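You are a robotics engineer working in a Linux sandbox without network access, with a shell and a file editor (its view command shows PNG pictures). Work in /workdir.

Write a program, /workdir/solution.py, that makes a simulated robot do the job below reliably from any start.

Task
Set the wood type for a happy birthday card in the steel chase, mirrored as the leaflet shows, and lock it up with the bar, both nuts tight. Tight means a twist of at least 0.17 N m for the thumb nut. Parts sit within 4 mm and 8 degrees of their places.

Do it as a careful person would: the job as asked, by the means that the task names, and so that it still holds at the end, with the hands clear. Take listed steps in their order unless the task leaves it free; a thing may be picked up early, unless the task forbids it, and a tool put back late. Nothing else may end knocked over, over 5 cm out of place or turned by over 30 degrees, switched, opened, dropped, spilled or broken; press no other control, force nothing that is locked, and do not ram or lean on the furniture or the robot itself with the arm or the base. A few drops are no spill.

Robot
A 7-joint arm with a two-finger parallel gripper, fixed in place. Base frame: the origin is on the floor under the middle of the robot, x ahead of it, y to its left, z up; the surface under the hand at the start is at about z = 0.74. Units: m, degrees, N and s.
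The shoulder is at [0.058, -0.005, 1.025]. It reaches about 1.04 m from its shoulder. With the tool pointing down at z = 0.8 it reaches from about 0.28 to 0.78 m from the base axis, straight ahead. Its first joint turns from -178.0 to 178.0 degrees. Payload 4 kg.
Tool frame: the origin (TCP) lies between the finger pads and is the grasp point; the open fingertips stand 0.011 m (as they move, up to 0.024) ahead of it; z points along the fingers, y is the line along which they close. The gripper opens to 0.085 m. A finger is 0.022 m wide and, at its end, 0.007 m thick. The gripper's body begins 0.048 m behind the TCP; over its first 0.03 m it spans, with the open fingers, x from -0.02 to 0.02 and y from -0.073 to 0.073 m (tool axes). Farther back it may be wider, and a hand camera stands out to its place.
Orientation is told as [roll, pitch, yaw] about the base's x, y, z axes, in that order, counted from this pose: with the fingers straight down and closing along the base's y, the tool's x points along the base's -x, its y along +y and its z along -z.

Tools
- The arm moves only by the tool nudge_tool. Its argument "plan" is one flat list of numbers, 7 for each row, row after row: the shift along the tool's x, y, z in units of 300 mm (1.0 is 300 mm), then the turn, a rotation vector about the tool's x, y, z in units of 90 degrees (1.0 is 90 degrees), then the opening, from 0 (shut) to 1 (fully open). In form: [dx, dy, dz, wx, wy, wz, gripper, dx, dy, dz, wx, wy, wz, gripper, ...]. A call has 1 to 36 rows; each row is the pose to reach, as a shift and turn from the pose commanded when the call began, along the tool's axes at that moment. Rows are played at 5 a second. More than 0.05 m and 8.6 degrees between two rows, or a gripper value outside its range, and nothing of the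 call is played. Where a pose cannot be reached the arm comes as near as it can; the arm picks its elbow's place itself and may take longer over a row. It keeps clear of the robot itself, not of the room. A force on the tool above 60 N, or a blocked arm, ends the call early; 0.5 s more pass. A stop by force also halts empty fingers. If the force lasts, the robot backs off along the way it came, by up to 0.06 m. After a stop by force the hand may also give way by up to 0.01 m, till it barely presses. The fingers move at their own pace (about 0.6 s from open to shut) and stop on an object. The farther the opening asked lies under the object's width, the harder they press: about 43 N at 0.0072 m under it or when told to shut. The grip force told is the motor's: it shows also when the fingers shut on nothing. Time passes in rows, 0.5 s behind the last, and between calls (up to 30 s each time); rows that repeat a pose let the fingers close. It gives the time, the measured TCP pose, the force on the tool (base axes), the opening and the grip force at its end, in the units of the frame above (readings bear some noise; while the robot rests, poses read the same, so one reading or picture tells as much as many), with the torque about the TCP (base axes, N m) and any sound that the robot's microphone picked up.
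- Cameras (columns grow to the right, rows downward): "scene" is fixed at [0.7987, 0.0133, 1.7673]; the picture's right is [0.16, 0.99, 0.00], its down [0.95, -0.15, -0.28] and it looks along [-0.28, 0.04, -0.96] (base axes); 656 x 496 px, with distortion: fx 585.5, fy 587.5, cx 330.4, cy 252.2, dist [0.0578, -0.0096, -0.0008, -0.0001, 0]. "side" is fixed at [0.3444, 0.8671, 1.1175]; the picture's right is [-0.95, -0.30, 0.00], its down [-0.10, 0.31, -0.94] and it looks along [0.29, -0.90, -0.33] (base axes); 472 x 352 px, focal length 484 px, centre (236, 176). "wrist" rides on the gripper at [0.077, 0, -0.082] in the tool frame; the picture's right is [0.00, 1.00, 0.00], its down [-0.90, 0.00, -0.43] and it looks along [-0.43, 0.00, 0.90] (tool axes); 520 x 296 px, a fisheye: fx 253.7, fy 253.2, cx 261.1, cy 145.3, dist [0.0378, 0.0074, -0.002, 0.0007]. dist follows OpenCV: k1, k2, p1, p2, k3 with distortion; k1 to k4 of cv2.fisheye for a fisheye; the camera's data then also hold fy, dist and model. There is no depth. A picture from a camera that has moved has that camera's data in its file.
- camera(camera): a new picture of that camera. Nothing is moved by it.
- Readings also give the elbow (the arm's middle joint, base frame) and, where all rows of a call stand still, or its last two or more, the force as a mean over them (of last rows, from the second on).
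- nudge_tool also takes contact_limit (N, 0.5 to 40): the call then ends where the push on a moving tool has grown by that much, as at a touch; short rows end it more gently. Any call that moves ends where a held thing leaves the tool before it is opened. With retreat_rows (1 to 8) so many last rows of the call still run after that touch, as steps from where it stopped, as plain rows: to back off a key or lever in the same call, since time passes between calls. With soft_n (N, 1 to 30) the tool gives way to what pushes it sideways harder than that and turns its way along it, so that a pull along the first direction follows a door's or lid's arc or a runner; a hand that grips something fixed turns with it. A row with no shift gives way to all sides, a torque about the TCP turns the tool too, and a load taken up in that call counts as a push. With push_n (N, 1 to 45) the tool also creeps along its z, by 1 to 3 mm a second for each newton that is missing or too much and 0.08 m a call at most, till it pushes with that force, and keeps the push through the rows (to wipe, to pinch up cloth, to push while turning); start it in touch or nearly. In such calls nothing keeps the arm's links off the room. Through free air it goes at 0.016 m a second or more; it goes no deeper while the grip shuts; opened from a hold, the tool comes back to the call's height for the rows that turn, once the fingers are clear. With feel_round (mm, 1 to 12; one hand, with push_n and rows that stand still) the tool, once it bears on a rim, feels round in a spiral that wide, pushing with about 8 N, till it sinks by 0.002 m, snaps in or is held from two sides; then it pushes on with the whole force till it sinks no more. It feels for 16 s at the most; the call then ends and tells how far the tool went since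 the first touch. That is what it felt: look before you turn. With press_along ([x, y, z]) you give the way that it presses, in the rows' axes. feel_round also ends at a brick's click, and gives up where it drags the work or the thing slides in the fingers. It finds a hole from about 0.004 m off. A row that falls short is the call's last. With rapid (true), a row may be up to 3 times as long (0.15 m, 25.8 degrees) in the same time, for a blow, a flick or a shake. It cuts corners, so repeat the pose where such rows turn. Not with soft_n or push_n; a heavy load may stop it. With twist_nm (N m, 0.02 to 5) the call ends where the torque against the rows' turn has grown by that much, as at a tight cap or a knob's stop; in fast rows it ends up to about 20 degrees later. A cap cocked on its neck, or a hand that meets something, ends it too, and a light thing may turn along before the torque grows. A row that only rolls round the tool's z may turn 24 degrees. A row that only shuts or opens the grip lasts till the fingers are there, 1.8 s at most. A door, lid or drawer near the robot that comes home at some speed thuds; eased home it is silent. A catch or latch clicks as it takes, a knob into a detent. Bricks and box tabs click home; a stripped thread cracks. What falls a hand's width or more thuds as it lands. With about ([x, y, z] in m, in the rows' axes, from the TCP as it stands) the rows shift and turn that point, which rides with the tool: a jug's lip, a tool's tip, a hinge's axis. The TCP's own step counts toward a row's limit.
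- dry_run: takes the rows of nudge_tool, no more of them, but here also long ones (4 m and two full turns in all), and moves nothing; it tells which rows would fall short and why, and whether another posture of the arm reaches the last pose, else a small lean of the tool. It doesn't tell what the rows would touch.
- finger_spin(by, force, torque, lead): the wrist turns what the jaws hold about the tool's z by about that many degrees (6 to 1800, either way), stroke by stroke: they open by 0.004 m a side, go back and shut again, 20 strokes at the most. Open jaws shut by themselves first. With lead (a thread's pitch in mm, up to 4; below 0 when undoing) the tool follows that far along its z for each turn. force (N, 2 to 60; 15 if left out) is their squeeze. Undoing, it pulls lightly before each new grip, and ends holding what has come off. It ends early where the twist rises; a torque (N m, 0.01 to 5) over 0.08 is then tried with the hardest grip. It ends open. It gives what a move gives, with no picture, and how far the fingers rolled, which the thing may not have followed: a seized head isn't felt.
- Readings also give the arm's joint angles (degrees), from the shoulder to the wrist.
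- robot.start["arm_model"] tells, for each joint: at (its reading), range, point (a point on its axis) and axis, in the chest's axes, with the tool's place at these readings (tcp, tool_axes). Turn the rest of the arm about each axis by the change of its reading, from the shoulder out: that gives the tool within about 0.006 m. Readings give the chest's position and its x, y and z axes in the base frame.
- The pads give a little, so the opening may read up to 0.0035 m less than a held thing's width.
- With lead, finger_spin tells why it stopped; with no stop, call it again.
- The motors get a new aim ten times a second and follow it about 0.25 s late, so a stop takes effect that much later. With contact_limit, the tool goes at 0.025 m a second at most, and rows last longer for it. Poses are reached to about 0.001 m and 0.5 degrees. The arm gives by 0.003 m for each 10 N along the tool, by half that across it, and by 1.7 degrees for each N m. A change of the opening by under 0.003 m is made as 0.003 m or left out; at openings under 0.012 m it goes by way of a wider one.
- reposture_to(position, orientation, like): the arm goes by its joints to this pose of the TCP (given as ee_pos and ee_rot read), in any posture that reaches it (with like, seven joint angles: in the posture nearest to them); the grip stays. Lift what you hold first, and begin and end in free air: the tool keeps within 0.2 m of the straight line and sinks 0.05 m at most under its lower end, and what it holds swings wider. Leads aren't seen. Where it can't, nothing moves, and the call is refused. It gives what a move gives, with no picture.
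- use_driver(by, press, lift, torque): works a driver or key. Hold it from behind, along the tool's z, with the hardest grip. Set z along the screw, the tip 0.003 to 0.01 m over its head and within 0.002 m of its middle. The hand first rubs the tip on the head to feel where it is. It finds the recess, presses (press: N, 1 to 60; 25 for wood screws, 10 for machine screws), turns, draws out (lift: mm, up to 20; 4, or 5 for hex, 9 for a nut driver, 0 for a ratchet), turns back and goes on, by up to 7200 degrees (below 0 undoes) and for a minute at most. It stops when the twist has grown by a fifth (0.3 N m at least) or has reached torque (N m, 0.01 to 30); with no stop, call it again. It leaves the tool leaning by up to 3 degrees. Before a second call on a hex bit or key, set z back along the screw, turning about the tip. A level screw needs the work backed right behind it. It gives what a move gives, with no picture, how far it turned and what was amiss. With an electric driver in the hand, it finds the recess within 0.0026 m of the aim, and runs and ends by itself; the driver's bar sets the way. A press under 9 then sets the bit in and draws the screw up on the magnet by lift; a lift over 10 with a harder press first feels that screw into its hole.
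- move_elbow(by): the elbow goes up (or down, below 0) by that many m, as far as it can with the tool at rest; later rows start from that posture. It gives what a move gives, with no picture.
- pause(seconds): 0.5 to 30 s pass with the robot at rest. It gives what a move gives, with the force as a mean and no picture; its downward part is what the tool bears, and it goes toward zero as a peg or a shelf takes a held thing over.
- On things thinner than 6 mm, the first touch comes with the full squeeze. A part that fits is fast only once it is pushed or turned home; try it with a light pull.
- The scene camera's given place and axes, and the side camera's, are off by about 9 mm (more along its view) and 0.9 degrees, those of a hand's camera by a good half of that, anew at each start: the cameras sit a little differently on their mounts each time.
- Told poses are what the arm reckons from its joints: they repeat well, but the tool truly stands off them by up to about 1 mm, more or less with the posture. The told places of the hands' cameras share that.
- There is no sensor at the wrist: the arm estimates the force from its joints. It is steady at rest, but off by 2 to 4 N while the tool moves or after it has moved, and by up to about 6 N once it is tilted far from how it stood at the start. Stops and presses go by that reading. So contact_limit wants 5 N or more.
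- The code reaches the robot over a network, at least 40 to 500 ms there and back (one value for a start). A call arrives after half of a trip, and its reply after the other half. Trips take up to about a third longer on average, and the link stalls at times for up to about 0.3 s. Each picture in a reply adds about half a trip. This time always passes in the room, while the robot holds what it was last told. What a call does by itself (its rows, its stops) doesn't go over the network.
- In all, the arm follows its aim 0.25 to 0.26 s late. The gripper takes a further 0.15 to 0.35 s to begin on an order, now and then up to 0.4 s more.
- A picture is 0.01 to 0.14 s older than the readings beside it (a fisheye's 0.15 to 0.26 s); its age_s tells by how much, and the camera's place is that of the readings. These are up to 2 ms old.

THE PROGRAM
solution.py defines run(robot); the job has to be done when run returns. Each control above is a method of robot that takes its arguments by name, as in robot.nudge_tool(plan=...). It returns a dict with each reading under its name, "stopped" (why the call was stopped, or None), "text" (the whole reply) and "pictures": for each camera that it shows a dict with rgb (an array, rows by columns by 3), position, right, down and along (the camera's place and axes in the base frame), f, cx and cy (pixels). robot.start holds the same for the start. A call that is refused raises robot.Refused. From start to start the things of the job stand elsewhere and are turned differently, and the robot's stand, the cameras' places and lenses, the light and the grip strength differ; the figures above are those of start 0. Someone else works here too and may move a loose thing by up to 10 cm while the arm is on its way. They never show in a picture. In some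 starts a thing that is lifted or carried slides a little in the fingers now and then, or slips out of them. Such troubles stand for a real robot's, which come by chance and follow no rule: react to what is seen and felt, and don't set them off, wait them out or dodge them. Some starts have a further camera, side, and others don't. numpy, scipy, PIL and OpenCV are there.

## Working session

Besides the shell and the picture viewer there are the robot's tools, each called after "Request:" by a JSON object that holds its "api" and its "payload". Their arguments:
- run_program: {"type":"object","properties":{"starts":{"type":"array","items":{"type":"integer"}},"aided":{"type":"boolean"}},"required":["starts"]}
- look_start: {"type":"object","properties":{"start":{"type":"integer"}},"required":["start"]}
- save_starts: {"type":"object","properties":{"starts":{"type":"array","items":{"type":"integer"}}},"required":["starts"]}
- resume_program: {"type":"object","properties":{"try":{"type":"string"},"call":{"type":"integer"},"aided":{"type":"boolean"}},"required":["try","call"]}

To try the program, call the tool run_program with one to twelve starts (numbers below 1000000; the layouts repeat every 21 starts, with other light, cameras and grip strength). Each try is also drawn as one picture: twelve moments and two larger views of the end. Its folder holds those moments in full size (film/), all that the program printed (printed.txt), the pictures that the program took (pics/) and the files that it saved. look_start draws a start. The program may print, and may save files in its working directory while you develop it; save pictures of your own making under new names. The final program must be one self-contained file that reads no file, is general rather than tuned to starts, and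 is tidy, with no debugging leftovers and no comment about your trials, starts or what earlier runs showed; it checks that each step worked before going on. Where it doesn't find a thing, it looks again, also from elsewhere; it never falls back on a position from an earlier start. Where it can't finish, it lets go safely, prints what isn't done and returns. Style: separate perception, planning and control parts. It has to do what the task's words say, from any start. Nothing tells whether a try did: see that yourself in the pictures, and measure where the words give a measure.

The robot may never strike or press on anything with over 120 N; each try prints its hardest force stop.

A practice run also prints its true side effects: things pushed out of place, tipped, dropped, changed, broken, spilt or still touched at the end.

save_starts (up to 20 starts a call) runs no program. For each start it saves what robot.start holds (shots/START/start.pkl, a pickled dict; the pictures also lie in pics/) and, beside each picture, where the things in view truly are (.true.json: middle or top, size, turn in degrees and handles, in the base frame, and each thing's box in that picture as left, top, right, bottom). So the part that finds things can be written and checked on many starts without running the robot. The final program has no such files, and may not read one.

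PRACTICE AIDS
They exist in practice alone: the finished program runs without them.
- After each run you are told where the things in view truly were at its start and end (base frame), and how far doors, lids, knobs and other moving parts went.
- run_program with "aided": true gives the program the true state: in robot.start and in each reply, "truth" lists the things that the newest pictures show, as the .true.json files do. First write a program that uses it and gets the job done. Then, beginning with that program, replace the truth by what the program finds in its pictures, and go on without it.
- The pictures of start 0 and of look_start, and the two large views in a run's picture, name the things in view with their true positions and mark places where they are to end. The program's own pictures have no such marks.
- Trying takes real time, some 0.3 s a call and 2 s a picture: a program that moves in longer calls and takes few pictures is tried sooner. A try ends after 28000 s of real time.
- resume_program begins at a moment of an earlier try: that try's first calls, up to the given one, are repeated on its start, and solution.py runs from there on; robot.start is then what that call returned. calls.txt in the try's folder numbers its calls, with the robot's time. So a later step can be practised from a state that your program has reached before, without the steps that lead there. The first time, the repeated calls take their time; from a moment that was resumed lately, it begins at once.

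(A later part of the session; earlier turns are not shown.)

```bash
cd /workdir; cat src/30_find.py
```

```text
# =============================================================================
# Perception: searching pictures for things
# =============================================================================

TABLE_COLOUR = np.array([180, 110, 62], np.float32)


def balance(views):
    """The colour gains that give the table top its usual colour."""
    colours = np.vstack([view.rgb[:170:3, ::3].reshape(-1, 3) for view in views]).astype(np.float32)
    brown = (colours[:, 0] > 1.25 * colours[:, 1]) & (colours[:, 0] > 40)
    return TABLE_COLOUR / np.median(colours[brown], 0)


def ramp(x, zero, one):
    return np.clip((x - zero) / (one - zero), 0, 1)


def tint_of(colours, name):
    """How much each colour is that of a material, 0 to 1."""
    r, g, b = np.moveaxis(colours, -1, 0)
    warm, yellow = (r - b) / (r + 20), (2 * g - r - b) / (r + g + 20)
    if name == "grey":
        return ramp(warm, 0.36, 0.24) * ramp(abs(yellow - 0.02), 0.14, 0.08)
    if name == "wood":
        return ramp(warm, 0.1, 0.25) * ramp(yellow, -0.05, -0.01)
    if name == "brass":
        return np.maximum(ramp(warm, 0.5, 0.62) * ramp(yellow, -0.03, 0.02), ramp(g, 190, 230))
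    if name == "red":
        return ramp(yellow, -0.13, -0.2)
    return ramp(warm, 0.3, 0.15) * ramp(yellow, 0.12, 0.2)


class Patch:
    """A grid over a part of the table; its columns run along x, its rows along y."""

    def __init__(self, centre, half, cell):
        counts = np.ceil(np.broadcast_to(half, 2) / cell)
        self.cell = cell
        self.places = np.stack(np.meshgrid(*(c + cell * np.arange(-n, n + 1) for c, n in zip(centre, counts))), -1)

    def at(self, level):
        return np.dstack([self.places, np.full(self.places.shape[:2], level)])

    def rectify(self, view, level, scene):
        """The picture laid on this level, and a weight: 0 out of sight, most where seen from straight above."""
        points = self.at(level)
        coarse = points[::3, ::3]
        seen = view.shows(coarse.reshape(-1, 3), scene).reshape(coarse.shape[:2])
        seen = ndimage.minimum_filter(seen, 3).repeat(3, 0).repeat(3, 1)[:points.shape[0], :points.shape[1]]
        return view.sample(view.project(points)), seen * unit(view.eye.p - points)[..., 2] ** 8

    def merge(self, views, level, scene, features):
        """The weighted mean, over all views, of maps made from their colours."""
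        total, weights = 0, 1e-3
        for view in views:
            colours, weight = self.rectify(view, level, scene)
            total, weights = total + features(colours) * weight[..., None], weights + weight
        return (total / weights[..., None]).astype(np.float32)

    def outlines(self, views, level, tint, scene):
        """Maps of the edges' directions (cosine and sine of twice their angle) and of a tint."""
        def features(colours):
            dy, dx = np.gradient(colours, axis=(0, 1))
            edge = ((dx + 1j * dy) ** 2).sum(2)
            edge /= abs(edge) + 12 ** 2
            return np.dstack([edge.real, edge.imag, tint_of(colours, tint)])

        return cv2.GaussianBlur(self.merge(views, level, scene, features), None, 0.7)

    def peaks(self, score, count, apart):
        """Indices of the highest cells that lie that far apart."""
        tops = np.argwhere(score >= ndimage.maximum_filter(score, int(2 * apart / self.cell) | 1))
        return [tuple(top) for top in tops[np.argsort(-score[tuple(tops.T)])[:count]]]


def correlate(image, kernel):
    half = len(kernel) // 2
    return cv2.matchTemplate(cv2.copyMakeBorder(image, *[half] * 4, cv2.BORDER_CONSTANT), kernel, cv2.TM_CCORR)


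@functools.lru_cache(2000)
def stencil(shape, side, yaw, cell):
    """What a shape that rests on that side looks like on the maps of Patch.outlines."""
    thing = Thing(shape, Pose.flat((0, 0, 0), yaw) @ shape.rests[side])
    points, tangents = thing.pose.apply(shape.points), shape.tangents @ thing.pose.R.T
    level = (abs(points[:, 2] - shape.levels[side]) < 9 * MM) & (abs(tangents[:, 2]) < 0.5)
    points, tangents = points[level], tangents[level]
    grid = Patch((0, 0), np.linalg.norm(points[:, :2], axis=1).max() + 6 * cell, cell).at(4 * MM)
    kernel = np.zeros(grid.shape, np.float32)
    columns, rows = np.round(points[:, :2] / cell).astype(int).T + len(kernel) // 2
    direction = -(tangents[:, 0] + 1j * tangents[:, 1]) ** 2
    np.add.at(kernel, (rows, columns), np.c_[direction.real, direction.imag, 0 * rows] / len(points))
    inside = (thing.distance(grid.reshape(-1, 3)) < 0).reshape(grid.shape[:2])
    around = ndimage.binary_dilation(inside, iterations=5) & ~ndimage.binary_dilation(inside)
    kernel[..., 2] = 0.5 * (inside / inside.sum() - around / around.sum())
    return kernel


def scan_outline(shape, side, floor, views, patch, scene, count):
    """Likely places, as (score, thing), of a shape that rests on that side and that floor."""
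    maps = patch.outlines(views, floor + shape.levels[side], shape.tint, scene)
    yaws = np.arange(0, 2 * np.pi / shape.symmetry, 2 * patch.cell / shape.radius)
    score, yaw = best_of((correlate(maps, stencil(shape, side, yaw, patch.cell)), yaw) for yaw in yaws)
    return [(score[top], Thing(shape, Pose.flat([*patch.places[top], floor], yaw[top]) @ shape.rests[side]))
            for top in patch.peaks(score, count, shape.radius / 3)]


def best_of(scored):
    """Cell by cell, the highest of several maps, and the label that came with it."""
    best, labels = -np.inf, 0
    for score, label in scored:
        best, labels = np.maximum(best, score), np.where(score > best, label, labels)
    return best, labels


def bareness(colours):
    """High on bare wood and on the mat, and low on the inked faces, also where they shine."""
    r, g, b = np.moveaxis(colours, -1, 0)
    return 1.3 * r - b + 2.5 * np.maximum(g - r, 0)


@functools.lru_cache(2000)
def glyph_pattern(block, yaw, cell):
    """The block's top as a window, and in it bare wood against ink, with mean 0 and length 1."""
    half, fine = int(0.024 / cell), 5
    size = (2 * half + 1) * fine

    def painted(outlines):
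        corners = [(outline @ turn(-yaw * UP)[:2, :2] * MM / cell * fine + (size - 1) / 2) * 16 for outline in outlines]
        image = cv2.fillPoly(np.zeros((size, size), np.float32), [c.round().astype(np.int32) for c in corners], 1, shift=4)
        return cv2.resize(image, (2 * half + 1,) * 2, interpolation=cv2.INTER_AREA)

    x, y = block.width / 2 + 0.7, block.LENGTH / 2 + 0.7
    window = (painted([mirrored((x, y), (x, -y))]) > 0.5).astype(np.float32)
    ink = cv2.GaussianBlur(painted(block.outlines), None, 0.8 * MM / cell)
    pattern = window * (ink[window > 0].mean() - ink)
    return window, pattern / np.linalg.norm(pattern)


def scan_glyphs(level, views, patch, scene):
    """For each place where an inked face may lie at that level, the likeliest few blocks."""
    maps = patch.merge(views, level, scene, lambda colours: bareness(colours)[..., None] - 150)[..., 0]

    @functools.lru_cache(40)
    def contrast(width, step):
        window, _ = glyph_pattern(next(b for b in BLOCKS.values() if b.width == width), step * 10 * DEG, patch.cell)
        variance = correlate(maps ** 2, window) - correlate(maps, window) ** 2 / window.sum()
        return np.sqrt(np.maximum(variance, 0) + 12 ** 2 * window.sum())

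    found = [(block, *best_of((correlate(maps, glyph_pattern(block, step * 10 * DEG, patch.cell)[1])
                               / contrast(block.width, step % 18), step * 10 * DEG)
                              for step in range(18 if block.reversible else 36))) for block in BLOCKS.values()]
    score = np.max([scores for _, scores, _ in found], 0)
    places = []
    for row, column in patch.peaks(score, 60, 0.008):
        if score[row, column] < 0.42:
            break
        around = np.s_[max(row - 5, 0):row + 6, max(column - 5, 0):column + 6]
        guesses = []
        for block, scores, yaws in sorted(found, key=lambda entry: -entry[1][around].max())[:4]:
            top = np.unravel_index(scores[around].argmax(), scores[around].shape)
            guesses.append(Thing(block, Pose.flat([*patch.places[around][top], level - Block.RELIEF * MM], yaws[around][top])))
        places.append(guesses + [Thing(daisy.shape, daisy.pose @ Pose.flat((0, 0, 0), petals * 45 * DEG))
                                 for daisy in guesses if daisy.shape.name == "*" for petals in (1, 2, 3)])
    return places


def face_points(block):
    window, _ = glyph_pattern(block.shape, 0.0, MM)
    return block.pose.apply(Patch((0, 0), (len(window) // 2 - 0.5) * MM, MM).at(Block.RELIEF * MM)[window > 0])


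def likeness(thing, views, scene):
    """How well the pictures show the block's inked face where it should be; None if they do not see it."""
    window, pattern = glyph_pattern(thing.shape, 0.0, MM)
    face = face_points(thing)
    scores, weights = [], []
    for view in views:
        facing = unit(view.eye.p - thing.middle) @ thing.pose.R[:, 2]
        seen = view.shows(face, near(thing, scene))
        if facing > 0.3 and seen.mean() > 0.75:
            bare = bareness(view.sample(view.project(face[seen])))
            expected = pattern[window > 0][seen]
            scores.append(np.mean((expected - expected.mean()) * bare) / expected.std() / np.hypot(bare.std(), 8))
            weights.append(bare.std() * (facing / np.linalg.norm(view.eye.p - thing.middle)) ** 3)
    return np.average(scores, weights=weights) if scores else None
```

```bash
cd /workdir; cat src/35_bench.py src/40_plan.py
```

```text
# =============================================================================
# Perception: what stands where
# =============================================================================

RESTING = (4, 4, 0.1, 0.1, 0.1, 10)
LEANING = (4, 4, 5, 6, 6, 10)
ON_STUD = (0.4, 0.4, 3, 1, 1, 0.1)
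FIXTURES = (LEAFLET, CHASE, TRAY, BOARD)


class Bench:
    """The things on the table, as they were last seen. Those in `fast` are held in the chase and move only with it."""

    def __init__(self, table=TABLE):
        self.table = table
        self.things, self.fast = [], []
        self.mat = np.zeros((0, 3))

    def all(self, *shapes):
        return [thing for thing in self.things if thing.shape in shapes]

    @property
    def chase(self):
        return self.all(CHASE)[0]

    def extent(self):
        """The middle and half the size of the part of the table where the work lies."""
        places = np.array([thing.pose.p[:2] for thing in self.all(CHASE, TRAY, BOARD)])
        return (places.min(0) + places.max(0)) / 2, np.ptp(places, axis=0) / 2 + 0.17

    def beyond_work(self, points):
        """How far points lie outside the area that the chase, the trays, the board and the mat span."""
        corners = np.vstack([self.mat, *(t.pose.apply(t.shape.corners) for t in self.all(CHASE, TRAY, BOARD))])
        sides = ConvexHull(corners[:, :2]).equations
        return (points[:, :2] @ sides[:, :2].T + sides[:, 2]).max(1)

    def floor(self, places):
        """The height of the table, or of the trays, board, chase and bar on it, at these places."""
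        heights = np.full(len(places), self.table)
        for thing in self.all(CHASE, TRAY, BOARD, BAR):
            q, (low, high) = thing.pose.local(places)[:, None, :2], thing.shape.broad.transpose(1, 0, 2)
            over = np.all((q > low[:, :2]) & (q < high[:, :2]), 2)
            heights = np.maximum(heights, np.where(over, thing.pose.p[2] + high[:, 2], 0).max(1))
        return heights

    def restings(self, guess):
        """The ways in which a level thing about there would come to rest; on a step it leans, on the type it stays."""
        if guess.shape in FIXTURES or guess.foot > self.table + 0.02:
            return [guess]
        corners = guess.pose.apply(guess.shape.corners)
        top = np.r_[guess.middle[:2], corners[:, 2].max()]
        foot = np.unique(np.round(guess.pose.apply(guess.shape.points) - top, 4) * [1, 1, 0], axis=0)
        foot = np.vstack([foot, foot / 2])
        planes = []
        for shift in 4 * MM * np.array([(0, 0, 0), (1, 0, 0), (-1, 0, 0), (0, 1, 0), (0, -1, 0)]):
            heights = self.floor(top + shift + foot)
            plane = np.r_[0, 0, heights[0]] if np.ptp(heights) == 0 else linprog(
                UP, -(foot + UP), -heights, bounds=[(-0.7, 0.7), (-0.7, 0.7), (None, None)]).x
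            if all(abs((foot + UP) @ (plane - other)).max() > 1.5 * MM for other in planes):
                planes.append(plane)
        things = []
        for a, b, height in planes:
            lean = unit(np.array([b, -a, 0])) * np.arctan(np.hypot(a, b))
            origin = np.r_[top[:2], height + np.ptp(corners[:, 2])]
            things.append(Thing(guess.shape, Pose(origin, turn(lean)) @ guess.pose.shifted(-top)))
        return things

    def is_free(self, thing):
        """Whether no known thing takes up its room."""
        inner = thing.pose.apply(thing.shape.middle + 0.55 * (thing.shape.points[::3] - thing.shape.middle))
        return all(np.mean(other.distance(inner) < 0) < 0.15 for other in near(thing, self.things, 0))

    def settle(self, guesses, views, instead_of=None, spans=(5, 3, 2, 1.5)):
        """The best fit near some guesses, with its evidence: as it rests, unless the pictures plainly say otherwise."""
        scene = [thing for thing in self.things if thing is not instead_of]
        fits = [fit(guess, views, scene, LEANING if guess.slant > DEG and len(views) > 1 else RESTING, spans)
                for guess in guesses]
        score, thing = max(((evidence(t, views, scene) - 0.2 * t.slant, t) for t in fits), key=lambda entry: entry[0])
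        if len(views) > 1 and score < 0.62:
            free = fit(thing, views, scene, LEANING, spans)
            if evidence(free, views, scene) > score + 0.12:
                return evidence(free, views, scene), free
        return score, thing

    def discover(self, shape, views, patch, count=1, floor=0.0, least=0.45):
        """Adds up to `count` new things of a shape that the pictures show about that high over the table."""
        found = []
        for outline, guess in scan_outline(shape, 0, self.table + floor, views, patch, self.all(LEAFLET), count + 4):
            restings = [thing for thing in self.restings(guess) if self.is_free(thing)]
            if outline > 0.3 and restings:
                score, thing = self.settle(restings, views_of(guess, views))
                found += [(outline + score, thing)] if score > least else []
        return self._adopt(found, count)

    def discover_type(self, views, patch, floor):
        """Adds the blocks whose inked faces show plainly, and returns the doubtful ones."""
        found = []
        for guesses in scan_glyphs(self.table + floor + Block.RELIEF * MM, views, patch, self.all(LEAFLET)):
            close = views_of(guesses[0], views)
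            if self.is_free(guesses[0]) and is_inked_wood(guesses[0], close):
                restings = [thing for guess in guesses for thing in self.restings(guess)]
                found.append(self.settle(restings, close, spans=(3, 2, 1.5)))
        self._adopt([entry for entry in found if entry[0] > 0.7], len(found))
        return [thing for score, thing in sorted(found, key=lambda entry: -entry[0]) if score > 0.55]

    def suspects(self, shape, views, patch, floor):
        """The few places that look most like this block lying on a side."""
        found = []
        for side in (1, 3, 5):
            for score, guess in scan_outline(shape, side, self.table + floor, views, patch, self.all(LEAFLET), 30):
                restings = [thing for thing in self.restings(guess) if self.is_free(thing)] if score > 0.45 else []
                if restings:
                    close = views_of(guess, views)
                    thing = self.settle(restings, close)[1]
                    found.append((score + support(thing, close, self.things), thing))
        places = []
        for score, thing in sorted(found, key=lambda entry: -entry[0]):
            if score > 1.05 and all(np.linalg.norm(thing.middle - other.middle) > 0.02 for other in places):
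                places.append(thing)
        return places[:3]

    def identify(self, suspect, shapes, views):
        """Adds the block of one of these shapes that lies there on any side, if pictures from all round show one."""
        guesses = [Thing(shape, Pose.flat([*suspect.middle[:2], suspect.foot], suspect.heading + k * 90 * DEG) @ rest)
                   for shape in shapes for rest in shape.rests for k in range(4)]
        score, thing = self.settle([t for guess in guesses for t in self.restings(guess)], views, spans=(4, 2.5, 1.5))
        return self._adopt([(score, thing)] if score > 0.55 else [], 1)

    def discover_mat(self, views):
        """Notes places well within the open part of the cutting mat."""
        patch = Patch((0.6, 0), (0.3, 0.6), 0.005)
        green = patch.merge(views, self.table, self.all(LEAFLET), lambda colours: tint_of(colours, "mat")[..., None])
        inner = ndimage.distance_transform_edt(cv2.blur(green, (3, 3)) > 0.5) * patch.cell > 0.03
        places = patch.at(self.table)[::3, ::3][inner[::3, ::3]]
        self.mat = places[np.linalg.norm(places - self.chase.pose.p, axis=1) < 0.3]

    def follow_chase(self, views):
        """Refits the chase, and moves what lies in it along. False if it is not about where it was."""
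        chase = self.chase
        seen = fit(chase, views, self.things, (2, 2, 0.1, 0.03, 0.03, 2), (3, 2, 1.5))
        if support(seen, views, near(chase, self.things)) < 0.4:
            return False
        self.move_chase(seen.pose)
        return True

    def move_chase(self, pose):
        for thing in filter(self.in_chase, self.things):
            thing.pose = pose @ self.chase.pose.inv() @ thing.pose
        self.chase.pose = pose

    def in_chase(self, thing):
        return thing.shape not in FIXTURES and np.all(abs(self.chase.pose.local(thing.middle)[:2]) < CHASE.high[:2])

    def confirm(self, thing, views):
        """Refits a known thing; False if the pictures do not show it about where it was."""
        views = views_of(thing, views)
        fits = [self.settle([thing], views, thing, spans) for spans in ((2, 1.5), (5, 3, 2, 1.5))]
        if max(score for score, _ in fits) < 0.7:
            shifts = np.array([(3, 0, 0), (-3, 0, 0), (0, 3, 0), (0, -3, 0), (6, 0, 0), (-6, 0, 0)]) * MM
            guesses = [Thing(thing.shape, thing.pose.shifted(turn(thing.heading * UP) @ shift)) for shift in shifts]
            fits.append(self.settle(guesses, views, thing, (4, 2.5, 1.5)))
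        score, seen = max(fits, key=lambda entry: entry[0])
        if score > (0.55 if isinstance(thing.shape, Block) and thing.side == 0 else 0.45):
            thing.pose = seen.pose
            return True
        return False

    def reread(self, block, view):
        """Whether a close look bears out a block's letter and which way round it stands; corrects them if not."""
        turns = np.arange(0, 360, 45 if block.shape.name == "*" else 180) * DEG
        rivals = [Thing(shape, block.pose @ Pose.flat((0, 0, 0), angle)) for shape in BLOCKS.values()
                  if shape.width == block.shape.width for angle in turns[:len(turns) // (1 + shape.reversible)]]
        score, best = self.settle(rivals, [view], block, (2, 1.5))
        if score < evidence(block, [view], self.things) + 0.05:
            return True
        block.shape, block.pose = best.shape, best.pose
        return False

    def gauge(self, nut, seat, view):
        """Refits a nut on a stud; False if it is not seen there."""
        fits = [fit(Thing(NUT, seat.shifted(height * MM * UP)), [view], [], ON_STUD, (3, 2, 1.5)) for height in (0, 2, 4, 6)]
        best = max(fits, key=lambda thing: support(thing, [view], []))
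        nut.pose = best.pose
        return support(best, [view], []) > 0.5

    def review(self, views, centre, radius):
        """Refits the parts about a place, and drops those that should be in plain sight there and are not."""
        for thing in [t for t in self.things if t.shape not in FIXTURES and t not in self.fast]:
            if np.linalg.norm((thing.middle - centre)[:2]) < radius + thing.shape.radius:
                clear = [view for view in views_of(thing, views) if in_plain_sight(thing, view, self.things)]
                if clear and not self.confirm(thing, clear):
                    self.things.remove(thing)

    def _adopt(self, found, count):
        added = []
        for _, thing in sorted(found, key=lambda entry: -entry[0]):
            if len(added) < count and self.is_free(thing):
                added.append(thing)
                self.things.append(thing)
        return added


def views_of(thing, views, count=4):
    """The few views that show the thing best."""
    points = thing.pose.apply(thing.shape.points[::4])
    sights = [view.eye.p - thing.middle for view in views]
    worth = np.array([view.shows(points).mean() * sight[2] / (sight @ sight) for view, sight in zip(views, sights)])
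    return [views[i] for i in np.argsort(-worth)[:count] if worth[i] >= 0.3 * worth.max()]


def evidence(thing, views, scene):
    """How well the pictures bear the thing out: 0.6 to 0.9 where it is there. A face that looks sideways is dim."""
    edges = support(thing, views, scene)
    face = likeness(thing, views, scene) if isinstance(thing.shape, Block) else None
    if face is None:
        return edges
    return (edges + 2 * face) / 3 if thing.side == 0 else edges + 0.15 * (face - 0.3)


def in_plain_sight(thing, view, scene):
    points = thing.edges_toward(view.eye.p)[0]
    return unit(view.eye.p - thing.middle)[2] > 0.65 and view.shows(points, near(thing, scene)).mean() > 0.6


def is_inked_wood(block, views):
    """Whether there is wood about the block's face, and no wood's colour where its ink should be."""
    window, pattern = glyph_pattern(block.shape, 0.0, MM)
    colours = np.mean([view.sample(view.project(face_points(block))) for view in views], 0)
    inked = pattern[window > 0] < 0.7 * pattern.min()
    return (tint_of(colours[pattern[window > 0] > 0], "wood").mean() > 0.3
            and bareness(colours[inked]).mean() < 0.8 * bareness(colours[~inked]).mean())


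def find_in_hand(load, view):
    """The load as the picture shows it in the hand, where it may have slid; None if it is not seen."""
    fits = []
    for slid, swung, spans in [(0, 0, (3, 2, 1.5)), (0, 0, (7, 4, 2.5, 1.5)), (3, 0, (4, 2.5, 1.5)), (6, 0, (4, 2.5, 1.5)),
                               (0, 10, (7, 4, 2.5, 1.5)), (0, -10, (7, 4, 2.5, 1.5))]:
        guess = Thing(load.shape, view.hand @ load.pose.moved(np.array([0, 0, slid * MM, 0, swung * DEG, 0])))
        seen = fit(guess, [view], [], (0.7, 0.7, 0.7, 0.5, 1, 1), spans, view.hand.R)
        thing = Thing(load.shape, view.hand.inv() @ seen.pose)
        moved, swing = np.linalg.norm(thing.middle - load.middle) / MM, abs(load.pose.step_to(thing.pose)[4]) / DEG
        fits.append((evidence(seen, [view], []) - 0.025 * moved - 0.008 * swing, thing))
    score, thing = max(fits, key=lambda entry: entry[0])
    return thing if score > 0.3 else None


# =============================================================================
# Planning: reach, clearance and routes
# =============================================================================

SHOULDER = np.array([0.06, 0.0, 1.0247])
WRIST_BEHIND = 0.3095
ARM_SPAN = 0.72
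CARRY_HEIGHT = 0.048
CLUTTER_HEIGHT = 0.105


def bearing(p):
    return np.arctan2(p[1] - SHOULDER[1], p[0] - SHOULDER[0])


def outward(p):
    return np.array([np.cos(bearing(p)), np.sin(bearing(p)), 0])


def wrist_turn(p, yaw):
    """About what the last joint reads with the hand at p and this yaw."""
    return wrap(yaw + np.pi - bearing(p))


def reachable(hand):
    wrist = hand.apply([0, 0, -WRIST_BEHIND]) - SHOULDER
    return (0.33 < np.linalg.norm(wrist) < ARM_SPAN and hand.R[:, 2] @ outward(hand.p) > -0.45
            and abs(wrist_turn(hand.p, yaw_and_lean(hand)[0])) < 155 * DEG)


@functools.lru_cache(100)
def hand_skin(opening):
    """Points on the hand, for an opening in whole mm, and the room that each of them wants."""
    points, margins = [], []
    wants = [(3, 1.0), (4, 1.5), (7, 3), (9, 4)] * 2 + [(12, 6)] * 2 + [(12, 8), (22, 10)]
    for (low, high), (spacing, margin) in zip(finger_boxes(opening * MM) + PALM_BOXES + WRIST_BOXES, wants):
        axes = [np.linspace(a, b, int((b - a) / spacing) + 2) for a, b in zip(low, high)]
        grid = np.stack(np.meshgrid(*axes), -1).reshape(-1, 3)
        skin = grid[np.any((grid == low) | (grid == high), 1)]
        points.append(skin)
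        margins.append(np.full(len(skin), margin))
    return np.vstack(points) * MM, np.concatenate(margins) * MM


def room(points, margins, things, table):
    """By how much the points keep more than their margins from the table and the things (0.02 at most)."""
    margins = np.broadcast_to(margins, len(points))
    least = min(0.02, (points[:, 2] - margins).min() - table)
    for thing in things:
        close = np.linalg.norm(points - thing.middle, axis=1) < thing.shape.radius + 0.03
        if close.any():
            spare = 0.012 if thing.shape is LEAFLET else 0
            least = min(least, (thing.distance(points[close]) - margins[close]).min() - spare)
    return least


def clearance(hand, opening, things, table):
    points, margins = hand_skin(round(opening / MM))
    return room(hand.apply(points), margins, things, table)


def is_over_work(hand, bench):
    """Whether the hand keeps to the work, or else high enough for whatever stands about it."""
    points = hand.apply(hand_skin(round(MAX_OPENING / MM))[0])
    low = points[points[:, 2] < bench.table + CLUTTER_HEIGHT]
    return not len(low) or not bench.all(CHASE) or bench.beyond_work(low).max() < 0.06


def interpolate(start, joint, goals, pace):
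    """Poses along straight legs, such that the wrist never turns through the end of its range."""
    p, (yaw, lean) = start.p, yaw_and_lean(start)
    yaw = joint + wrap(wrist_turn(p, yaw) - joint) + bearing(p) - np.pi
    path = []
    for goal in goals:
        to_yaw, to_lean = yaw_and_lean(goal)
        nearest = yaw + wrap(to_yaw - yaw)
        if abs(nearest - yaw) < 30 * DEG and abs(nearest + np.pi - bearing(goal.p)) < 200 * DEG:
            to_yaw = nearest
        else:
            to_yaw = wrist_turn(goal.p, to_yaw) + bearing(goal.p) - np.pi
        swing = abs(to_yaw - yaw) + np.linalg.norm(to_lean - lean)
        count = int(max(np.linalg.norm(goal.p - p) / pace, swing / (8 * DEG))) + 1
        for t in np.arange(1, count + 1) / count:
            path.append(hand_pose(p + t * (goal.p - p), yaw + t * (to_yaw - yaw), lean + t * (to_lean - lean)))
        p, yaw, lean = goal.p, to_yaw, to_lean
    return path


def raised(hand, opening, load, height):
    """The hand lifted, if need be, so that neither it nor its load hangs below that height."""
    points = hand_skin(round(opening / MM))[0]
    if load:
        points = np.vstack([points, load.pose.apply(load.shape.corners)])
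    return hand.shifted(max(0, height - hand.apply(points)[:, 2].min()) * UP)


def route(start, joint, goal, opening, load, bench):
    """Poses that lead up, across and down to the goal, clear of everything; None if there are none."""
    def is_clear(hand):
        return (clearance(hand, opening, bench.things, bench.table) > 0.004 and is_over_work(hand, bench) and
                (not load or room((hand @ load.pose).apply(load.shape.points), 0.006, bench.things, bench.table) > 0))

    for extra in (0, 0.02, 0.06, 0.15, 0.27):
        first, last = (raised(pose, opening, load, bench.table + CARRY_HEIGHT + extra) for pose in (start, goal))
        hub = np.r_[bench.chase.pose.p[:2], max(first.p[2], last.p[2])] if bench.all(CHASE) else first.p
        for via in ([], [Pose(hub, first.R), Pose(hub, last.R)]):
            if all(map(is_clear, interpolate(first, joint, [*via, last], 0.04)[:-1])):
                legs = [first, *via, last, goal]
                return [pose for pose, before in zip(legs, [start, *legs]) if abs(before.step_to(pose)).max() > 1e-4]
    return None


# =============================================================================
# Planning: where to look from
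# =============================================================================

def facing(target, distance, yaw, lean):
    """The hand pose that has the target at that distance, in the part of the picture above the fingers."""
    hand = hand_pose((0, 0, 0), yaw, lean)
    eye = hand @ CAMERA_IN_HAND
    return hand.shifted(target - distance * eye.R @ unit(np.array([0, -0.15, 1])) - eye.p)


def can_look(hand, bench):
    return (reachable(hand) and is_over_work(hand, bench)
            and clearance(hand, MAX_OPENING, bench.things, bench.table) > 0.015)


def overview_poses(swing=0):
    """High places that see the whole table between them, all swung round the robot by so many degrees."""
    poses = []
    for radius, angle, lean in [(0.48, 0, 8), (0.48, -42, 8), (0.66, -34, 22), (0.66, -11, 22), (0.66, 11, 22),
                                (0.66, 34, 22), (0.48, 42, 8)]:
        out = turn((angle + swing) * DEG * UP)[:, 0]
        hand = hand_pose((0, 0, 0), (angle + swing) * DEG + np.pi, np.cross(out, UP) * lean * DEG)
        poses.append(hand.shifted(np.r_[SHOULDER[:2], 1.18] + radius * out - hand.apply(CAMERA_IN_HAND.p)))
    return poses


def poses_around(target, bench):
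    """Places all round a target, turned and leaned in many ways, from which the camera's seat shows."""
    poses = []
    for swing, roll, pitch in [(135, 0, 0), (90, 0, 25), (45, 0, -12), (0, 25, 10), (0, -25, 10), (-45, 0, -12),
                               (-90, 0, 25), (-135, 0, 0)]:
        yaw = bearing(target) + np.pi + swing * DEG
        lean = turn(yaw * UP) @ [roll * DEG, pitch * DEG, 0]
        options = (facing(target, distance, yaw, lean + more * DEG * np.cross(outward(target), UP))
                   for more in (0, 10, 20) for distance in (0.21, 0.26, 0.32))
        poses += itertools.islice((hand for hand in options if can_look(hand, bench)), 1)
    return poses


def poses_over(target, offsets, distance, bench, yaw=None):
    """Like poses that look at the target, shifted by the offsets (away from the robot, and to its left)."""
    neutral = bearing(target) + np.pi
    yaws = ([] if yaw is None else [yaw]) + [neutral + swing * DEG for swing in (0, 45, -45, 90, -90, 140, -140)]
    for farther, lean, yaw in itertools.product((0, 0.05, 0.12), (8, 0, 20, 32, 45), yaws):
        hand = facing(target, distance + farther, yaw, lean * DEG * np.cross(outward(target), UP))
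        poses = [hand.shifted(turn(yaw * UP) @ [-ahead, -left, 0]) for ahead, left in offsets]
        if all(can_look(pose, bench) for pose in poses):
            return poses
    return []


def poses_beside(thing, bench):
    """Places that see a thing aslant from its four sides, as far as they can be reached, and one from above."""
    poses = poses_over(thing.middle, [(0, 0)], 0.16, bench)
    for k in range(4):
        side = turn((thing.heading + k * 90 * DEG) * UP)[:, 0]
        yaws = sorted((thing.heading + (k + 1) * 90 * DEG + half for half in (0, np.pi)),
                      key=lambda yaw: abs(wrist_turn(thing.middle, yaw)))
        options = (facing(thing.middle, height, yaw, lean * DEG * np.cross(outward(thing.middle), UP)).shifted(aside * side)
                   for height, aside in [(0.16, 0.14), (0.2, 0.14), (0.17, 0.09), (0.24, 0.14)] for lean in (0, 15, 30) for yaw in yaws)
        poses += itertools.islice((hand for hand in options if can_look(hand, bench)), 1)
    return poses
```

```bash
cd /workdir; cat src/45_grasp.py src/50_arm.py
```

```text
# =============================================================================
# Planning: the forme, and how each part gets to its place in it
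# =============================================================================

ROWS = (("*YPPAH*", 1), ("YADHTRIB", -1))
SPARE_TYPE = ("E", "L")
PLATE_TOP, SPACER_Y, STUD_Y, WALL_X, ROW_GAP = 6.0, 7.0, -48.0, 83.0, 8.0


@dataclass(eq=False)
class Slot:
    """A place in the chase. Type is set from one wall on; `row` tells on which side of the spacer."""
    name: str
    shape: Shape
    pose: Pose
    let_go: float = 0.0
    row: int = 0
    first: bool = False


def forme():
    """All places in the order of the leaflet's steps, in the chase's frame."""
    def at(x, y, z=0.0):
        return Pose(np.array([x, y, PLATE_TOP + z]) * MM)

    slots = [Slot("the spacer", SPACER, at(0, SPACER_Y))]
    for letters, row in ROWS:
        edge = -WALL_X
        for i, letter in enumerate(letters):
            block = BLOCKS[letter]
            place = at(edge + block.width / 2, SPACER_Y + row * (9 + block.LENGTH / 2))
            slots.append(Slot(f"{letter} in the {'top' if row > 0 else 'bottom'} row", block, place, 4 * MM, row, i == 0))
            edge += block.width
    slots.append(Slot("the bar", BAR, at(0, STUD_Y)))
    return slots + [Slot(f"the {side} nut", NUT, at(x, STUD_Y, 7), 6 * MM) for side, x in (("left", -119), ("right", 119))]


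def alike(shape):
    """The turns about its own z after which a part does just as well."""
    count = 12 if shape is NUT else 2 if getattr(shape, "reversible", True) else 1
    return [Pose.flat((0, 0, 0), k * 2 * np.pi / count) for k in range(count)]


def is_in_place(thing, slot, chase):
    """Whether a part sits in that place. A nut may still stand high on its stud, and type a little aside:
    the next block and the bar push it home, and a full forme leaves it no room to be off."""
    seen = slot.pose.inv() @ chase.pose.inv() @ thing.pose
    x, y, z = seen.p / MM
    twist = min(abs(wrap(seen.yaw - other.yaw)) for other in alike(slot.shape)) / DEG
    if thing.shape is not slot.shape or thing.side != 0:
        return False
    if slot.shape is NUT:
        return np.hypot(x, y) < 2.8 and -2.5 < z < 9 and seen.tilt < 8 * DEG
    if slot.row:
        return -3 < x < ROW_GAP - 1 and abs(y) < 4.5 and abs(z) < 2.2 and twist < 10 and seen.tilt < 6 * DEG
    return np.hypot(x, y) < 2.8 and abs(z) < 2.2 and max(twist, seen.tilt / DEG) < 2


@dataclass(eq=False)
class Grasp:
    """Where the hand is in the part's frame, and the part's width between the pads."""
    hand: Pose
    width: float
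    cost: float = 0.0

    @property
    def open(self):
        return self.width + 7 * MM


def handle_of(shape):
    """The box by which a part is held, and how many mm the fingertips may reach down it, best first."""
    if shape is NUT:
        return box(12, 12, (0, 10)) * MM, (5.2, 4.2)
    if shape is BAR:
        return shape.boxes[1], (11, 9)
    return shape.boxes[0], (10, 8) if shape is SPACER else (7.5, 6, 10, 3.8)


def grasps_of(part, slides=(0, 2, -2, 4, -4, 6.5, -6.5)):
    """For each way to turn the hand to a part, the grasps that differ in depth and in place along the pads."""
    (low, high), depths = handle_of(part.shape)
    half, up = (high - low) / 2, np.eye(3)[np.argmax(abs(part.pose.R[2]))] * np.sign(max(part.pose.R[2], key=abs))
    if part.shape is NUT:
        closings = [(turn(k * 30 * DEG * UP)[:, 0], 2 * half[0]) for k in range(12)]
    else:
        closings = [(sign * axis, 2 * size) for axis, size in zip(np.eye(3), half) for sign in (1, -1)
                    if axis @ up == 0 and size < 0.03]
    for pitch in (0, 7, -7, 14, -14, 22, -22, 30, -30, 40, -40, 50, -50, 60, -60):
        for y, width in closings:
            z = -turn(pitch * DEG * y) @ up
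            x = np.cross(y, z)
            to_face = (half / np.maximum(abs(z), 1e-6)).min()
            yield sorted((Grasp(Pose((low + high) / 2 + (depth * MM - to_face - fingertip(width)) * z + slide * MM * x,
                                     np.c_[x, y, z]), width, abs(slide) + 3 * rank)
                          for rank, depth in enumerate(depths) for slide in slides), key=lambda grasp: grasp.cost)


def hover(hand, opening, load, bench):
    """Where the hand waits and looks before it goes down to that pose."""
    return raised(hand.shifted(0.03 * UP), opening, load, bench.table + CARRY_HEIGHT)


def can_reach(pose, grasp):
    hand = pose @ grasp.hand
    return reachable(hand) and reachable(hand.shifted(0.05 * UP))


def grasp_room(part, grasp, others, bench):
    """The room that the hand has about a part: open, shut, and on its way from above."""
    hand, everything = part.pose @ grasp.hand, [part, *others]
    trials = [(hand, grasp.open, everything), (hand, grasp.width, others), (hand.shifted(0.012 * UP), grasp.open, everything)]
    least = np.inf
    for pose, opening, things in trials:
        least = min(least, clearance(pose, opening, things, bench.table))
        if least < -3 * MM:
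            break
    return least


def plan_move(part, goals, bench, accept=lambda goal: True):
    """A grasp that serves both where the part is and at one of the goals, as (grasp, goal); None if none does."""
    others = [thing for thing in bench.things if thing is not part]
    slides = (0,) if part.shape is NUT else (0, 2, -2, 4, -4, 6.5, -6.5) + (20, -20) * (part.shape is SPACER)
    accept = functools.lru_cache(None)(accept)
    for wanted in (0.3 * MM, -0.5 * MM):
        for family in grasps_of(part, slides):
            if not can_reach(part.pose, family[0]):
                continue
            within = [goal for goal in goals if can_reach(goal, family[0])
                      and clearance(goal @ family[0].hand, family[0].open, [], bench.table) > -8 * MM]
            within.sort(key=lambda goal: abs(wrist_turn(goal.p, yaw_and_lean(goal @ family[0].hand)[0])) > 110 * DEG)
            for grasp in family if within else []:
                if grasp_room(part, grasp, others, bench) > wanted:
                    for goal in within:
                        if grasp_room(Thing(part.shape, goal), grasp, others, bench) > wanted and accept(goal):
                            return grasp, goal
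    return None


def plan_setting(part, slot, bench):
    """The move that takes an upright part straight to its place."""
    place = (bench.chase.pose @ slot.pose).shifted(slot.let_go * UP)
    return plan_move(part, [place @ other for other in alike(part.shape)], bench) if part.side == 0 else None


def plan_staging(part, slot, bench, moves=3):
    """A move to a free spot, standing or lying so that the way to its slot takes at most that many moves more."""
    def leads_on(goal, more):
        before, part.pose = part.pose, goal
        try:
            return bool(plan_setting(part, slot, bench) if more == 0 else plan_staging(part, slot, bench, more))
        finally:
            part.pose = before

    spots = free_spots(part, bench)
    for more in range(moves):
        sides = [0] if more == 0 else [part.side if part.side < 5 else 1] if part.side else []
        for side, spot in itertools.product(sides, spots):
            plan = plan_move(part, free_poses(part, side, spot, bench), bench, lambda goal: leads_on(goal, more))
            if plan:
                return plan
    return None


def free_poses(part, side, spot, bench):
    """The poses in which a part has room to rest on that side at that spot."""
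    poses = [Pose.flat(spot, bearing(spot) + k * 45 * DEG) @ part.shape.rests[side] for k in range(8)]
    return [pose for pose in poses if has_room(Thing(part.shape, pose), part, bench)]


def plan_clearing(part, bench):
    """A move that takes a part out of the way."""
    return plan_move(part, [pose for spot in free_spots(part, bench) for pose in free_poses(part, part.side, spot, bench)], bench)


def plan_parking(part, grasp, bench):
    """Where a part that is held can be put down: at a free spot, upright if it can be, or else where it came from."""
    goals = (pose for side in range(len(part.shape.rests)) for spot in free_spots(part, bench)
             for pose in free_poses(part, side, spot, bench))
    return next((goal for goal in goals if serves(grasp, Thing(part.shape, goal), bench, 0)), part.pose)


def serves(grasp, part, bench, wanted):
    """Whether the hand can bring a part to where it is given, holding it so."""
    return can_reach(part.pose, grasp) and grasp_room(part, grasp, bench.things, bench) > wanted


def in_the_way(slot, things, bench):
    """Those of the things that take up the room which a part needs on its way into the slot."""
    place = bench.chase.pose @ slot.pose
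    path = [Thing(slot.shape, place @ Pose([x * MM, 0, z * MM])) for x, z in [(0, 0), (ROW_GAP * abs(slot.row), 12), (0, 25)]]
    return [thing for thing in things
            if min(step.distance(thing.pose.apply(thing.shape.points)).min() for step in path) < 0]


def neighbours(thing, things, bench):
    """Those of the things that may hem it in, nearest first. The spare type is left alone."""
    close = near(thing, things, 0.17 if bench.in_chase(thing) else 0.02)
    return sorted((other for other in close if other.shape.name not in SPARE_TYPE
                   and bench.in_chase(other) == bench.in_chase(thing)),
                  key=lambda other: np.linalg.norm(other.middle - thing.middle))


def has_room(thing, instead_of, bench):
    points = thing.pose.apply(thing.shape.points)
    others = [other for other in bench.things if other is not instead_of]
    return room(points + 4 * MM * UP, 3 * MM, others, bench.table) > 0


def free_spots(part, bench, count=3):
    """Places on the mat or in the trays with most room about them, within easy reach."""
    places = np.vstack([bench.mat, *(tray.pose.apply(Patch((0, 0), 0.06, 0.015).at(5 * MM).reshape(-1, 3))
                                     for tray in bench.all(TRAY))])
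    free = np.min([thing.distance(places) if thing.shape is not TRAY else
                   box_distance(thing.pose.local(places), TRAY.boxes[1:]) for thing in bench.things if thing is not part], 0)
    worth = np.minimum(free, part.shape.radius + 0.05) - 0.3 * abs(np.linalg.norm(places[:, :2], axis=1) - 0.55)
    worth -= 0.03 * np.linalg.norm(places - bench.chase.pose.p, axis=1)
    spots = []
    for i in np.argsort(-worth):
        if len(spots) < count and free[i] > 0.025 and all(np.linalg.norm(places[i] - spot) > 0.08 for spot in spots):
            spots.append(places[i])
    return spots


# =============================================================================
# Control: the arm
# =============================================================================

class Trouble(Exception):
    """A step did not work out; the job goes on from a fresh look."""


class Lost(Trouble):
    """Things stand so unlike what was known that the whole table wants a fresh look."""


class Arm:
    """Moves the hand to poses in the base frame and takes pictures."""

    def __init__(self, robot):
        self.robot, self.camera = robot, Camera()
        self.asked = MAX_OPENING
        self.load = None
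        self._read(robot.start)
        self.aim = self.pose

    def _read(self, reply):
        self.reply = reply
        self.pose = Pose(reply["ee_pos"], Rotation.from_euler("xyz", reply["ee_rot"], True).as_matrix() @ FINGERS_DOWN)
        self.opening, self.force, self.twist = reply["opening"], np.array(reply["wrist_force"]), reply["moment"][2]
        self.joint = reply["joint angles"][6] * DEG

    def _play(self, path, **guards):
        """One call of rows. They count from the pose last commanded, which is kept track of as `aim`."""
        rows = []
        for pose in path:
            step = self.aim.inv() @ pose
            rows += [*(step.p / 0.3), *(Rotation.from_matrix(step.R).as_rotvec() / (90 * DEG)), self.asked / MAX_OPENING]
        try:
            self._read(self.robot.nudge_tool(plan=[float(value) for value in rows], **guards))
        except self.robot.Refused as refusal:
            raise Trouble(str(refusal)) from refusal
        stopped = self.reply["stopped"] or ("out of reach" if "out of reach" in self.reply["text"] else None)
        miss = path[-1].step_to(self.pose)
        if stopped or "push_n" in guards or np.linalg.norm(miss[:3]) > 5 * MM:
            self.aim = self.pose
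        else:
            self.aim = path[-1] if guards else path[-1].moved(0.25 * miss)
        return stopped

    def move(self, *goals, pace=0.04, rest=0, **guards):
        """Goes through the poses, `pace` m a row. Returns why it was stopped, or None."""
        path = interpolate(self.aim, self.joint, goals, pace)
        path += path[-1:] * rest
        while path:
            count = 1
            while count < min(len(path), 36) and np.linalg.norm(self.aim.step_to(path[count])[3:]) < 170 * DEG:
                count += 1
            stopped, path = self._play(path[:count], **guards), path[count:]
            if stopped:
                return stopped
        return None

    def roll(self, angle, step, sink=0.0):
        """Turns the hand about its fingers, clockwise as it looks, `step` a row, and advances it by `sink` meanwhile."""
        calls = int(abs(angle) / (160 * DEG)) + 1
        rows = int(abs(angle) / calls / step) + 1
        for _ in range(calls):
            stopped = self._play([self.aim @ Pose.flat((0, 0, t * sink), t * angle)
                                  for t in np.arange(1, rows + 1) / (rows * calls)])
            if stopped:
                raise Trouble(stopped)

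    def rise(self, height):
        """Straight up, until neither the hand nor its load hangs below that height."""
        return self.move(raised(self.aim, self.opening, self.load, height), pace=0.015, rest=2)

    def straighten(self, goal):
        """Goes up, and then by the joints to a high pose, with the elbow over the line from shoulder to hand."""
        self.move(hand_pose([*self.pose.p[:2], max(self.pose.p[2], goal.p[2] + 0.02)], *yaw_and_lean(self.pose)))
        angles = Rotation.from_matrix(goal.R @ FINGERS_DOWN).as_euler("xyz", True)
        try:
            self._read(self.robot.reposture_to(position=goal.p.tolist(), orientation=angles.tolist(),
                                               like=[float(bearing(goal.p) / DEG), 10, 0, 100, 0, 60, 0]))
        except self.robot.Refused:
            return
        self.aim = self.pose

    def feel_way_down(self):
        """Slides the load round on what it bears on, with a light push, until it sinks in."""
        self._play([self.aim] * 3, push_n=6, feel_round=3)

    def grip(self, opening):
        self.asked = float(np.clip(opening, 0, MAX_OPENING))
        self._play([self.aim] * 3)

    def grips(self, width):
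        return -4.5 * MM < self.opening - width < 2.5 * MM

    def look(self):
        riders = [Thing(Shape("hand", fill=finger_boxes(self.opening) + PALM_BOXES), self.pose)]
        picture = self.robot.camera(camera="wrist")["pictures"]["wrist"]
        return View(picture, self.pose, self.camera, riders)
```

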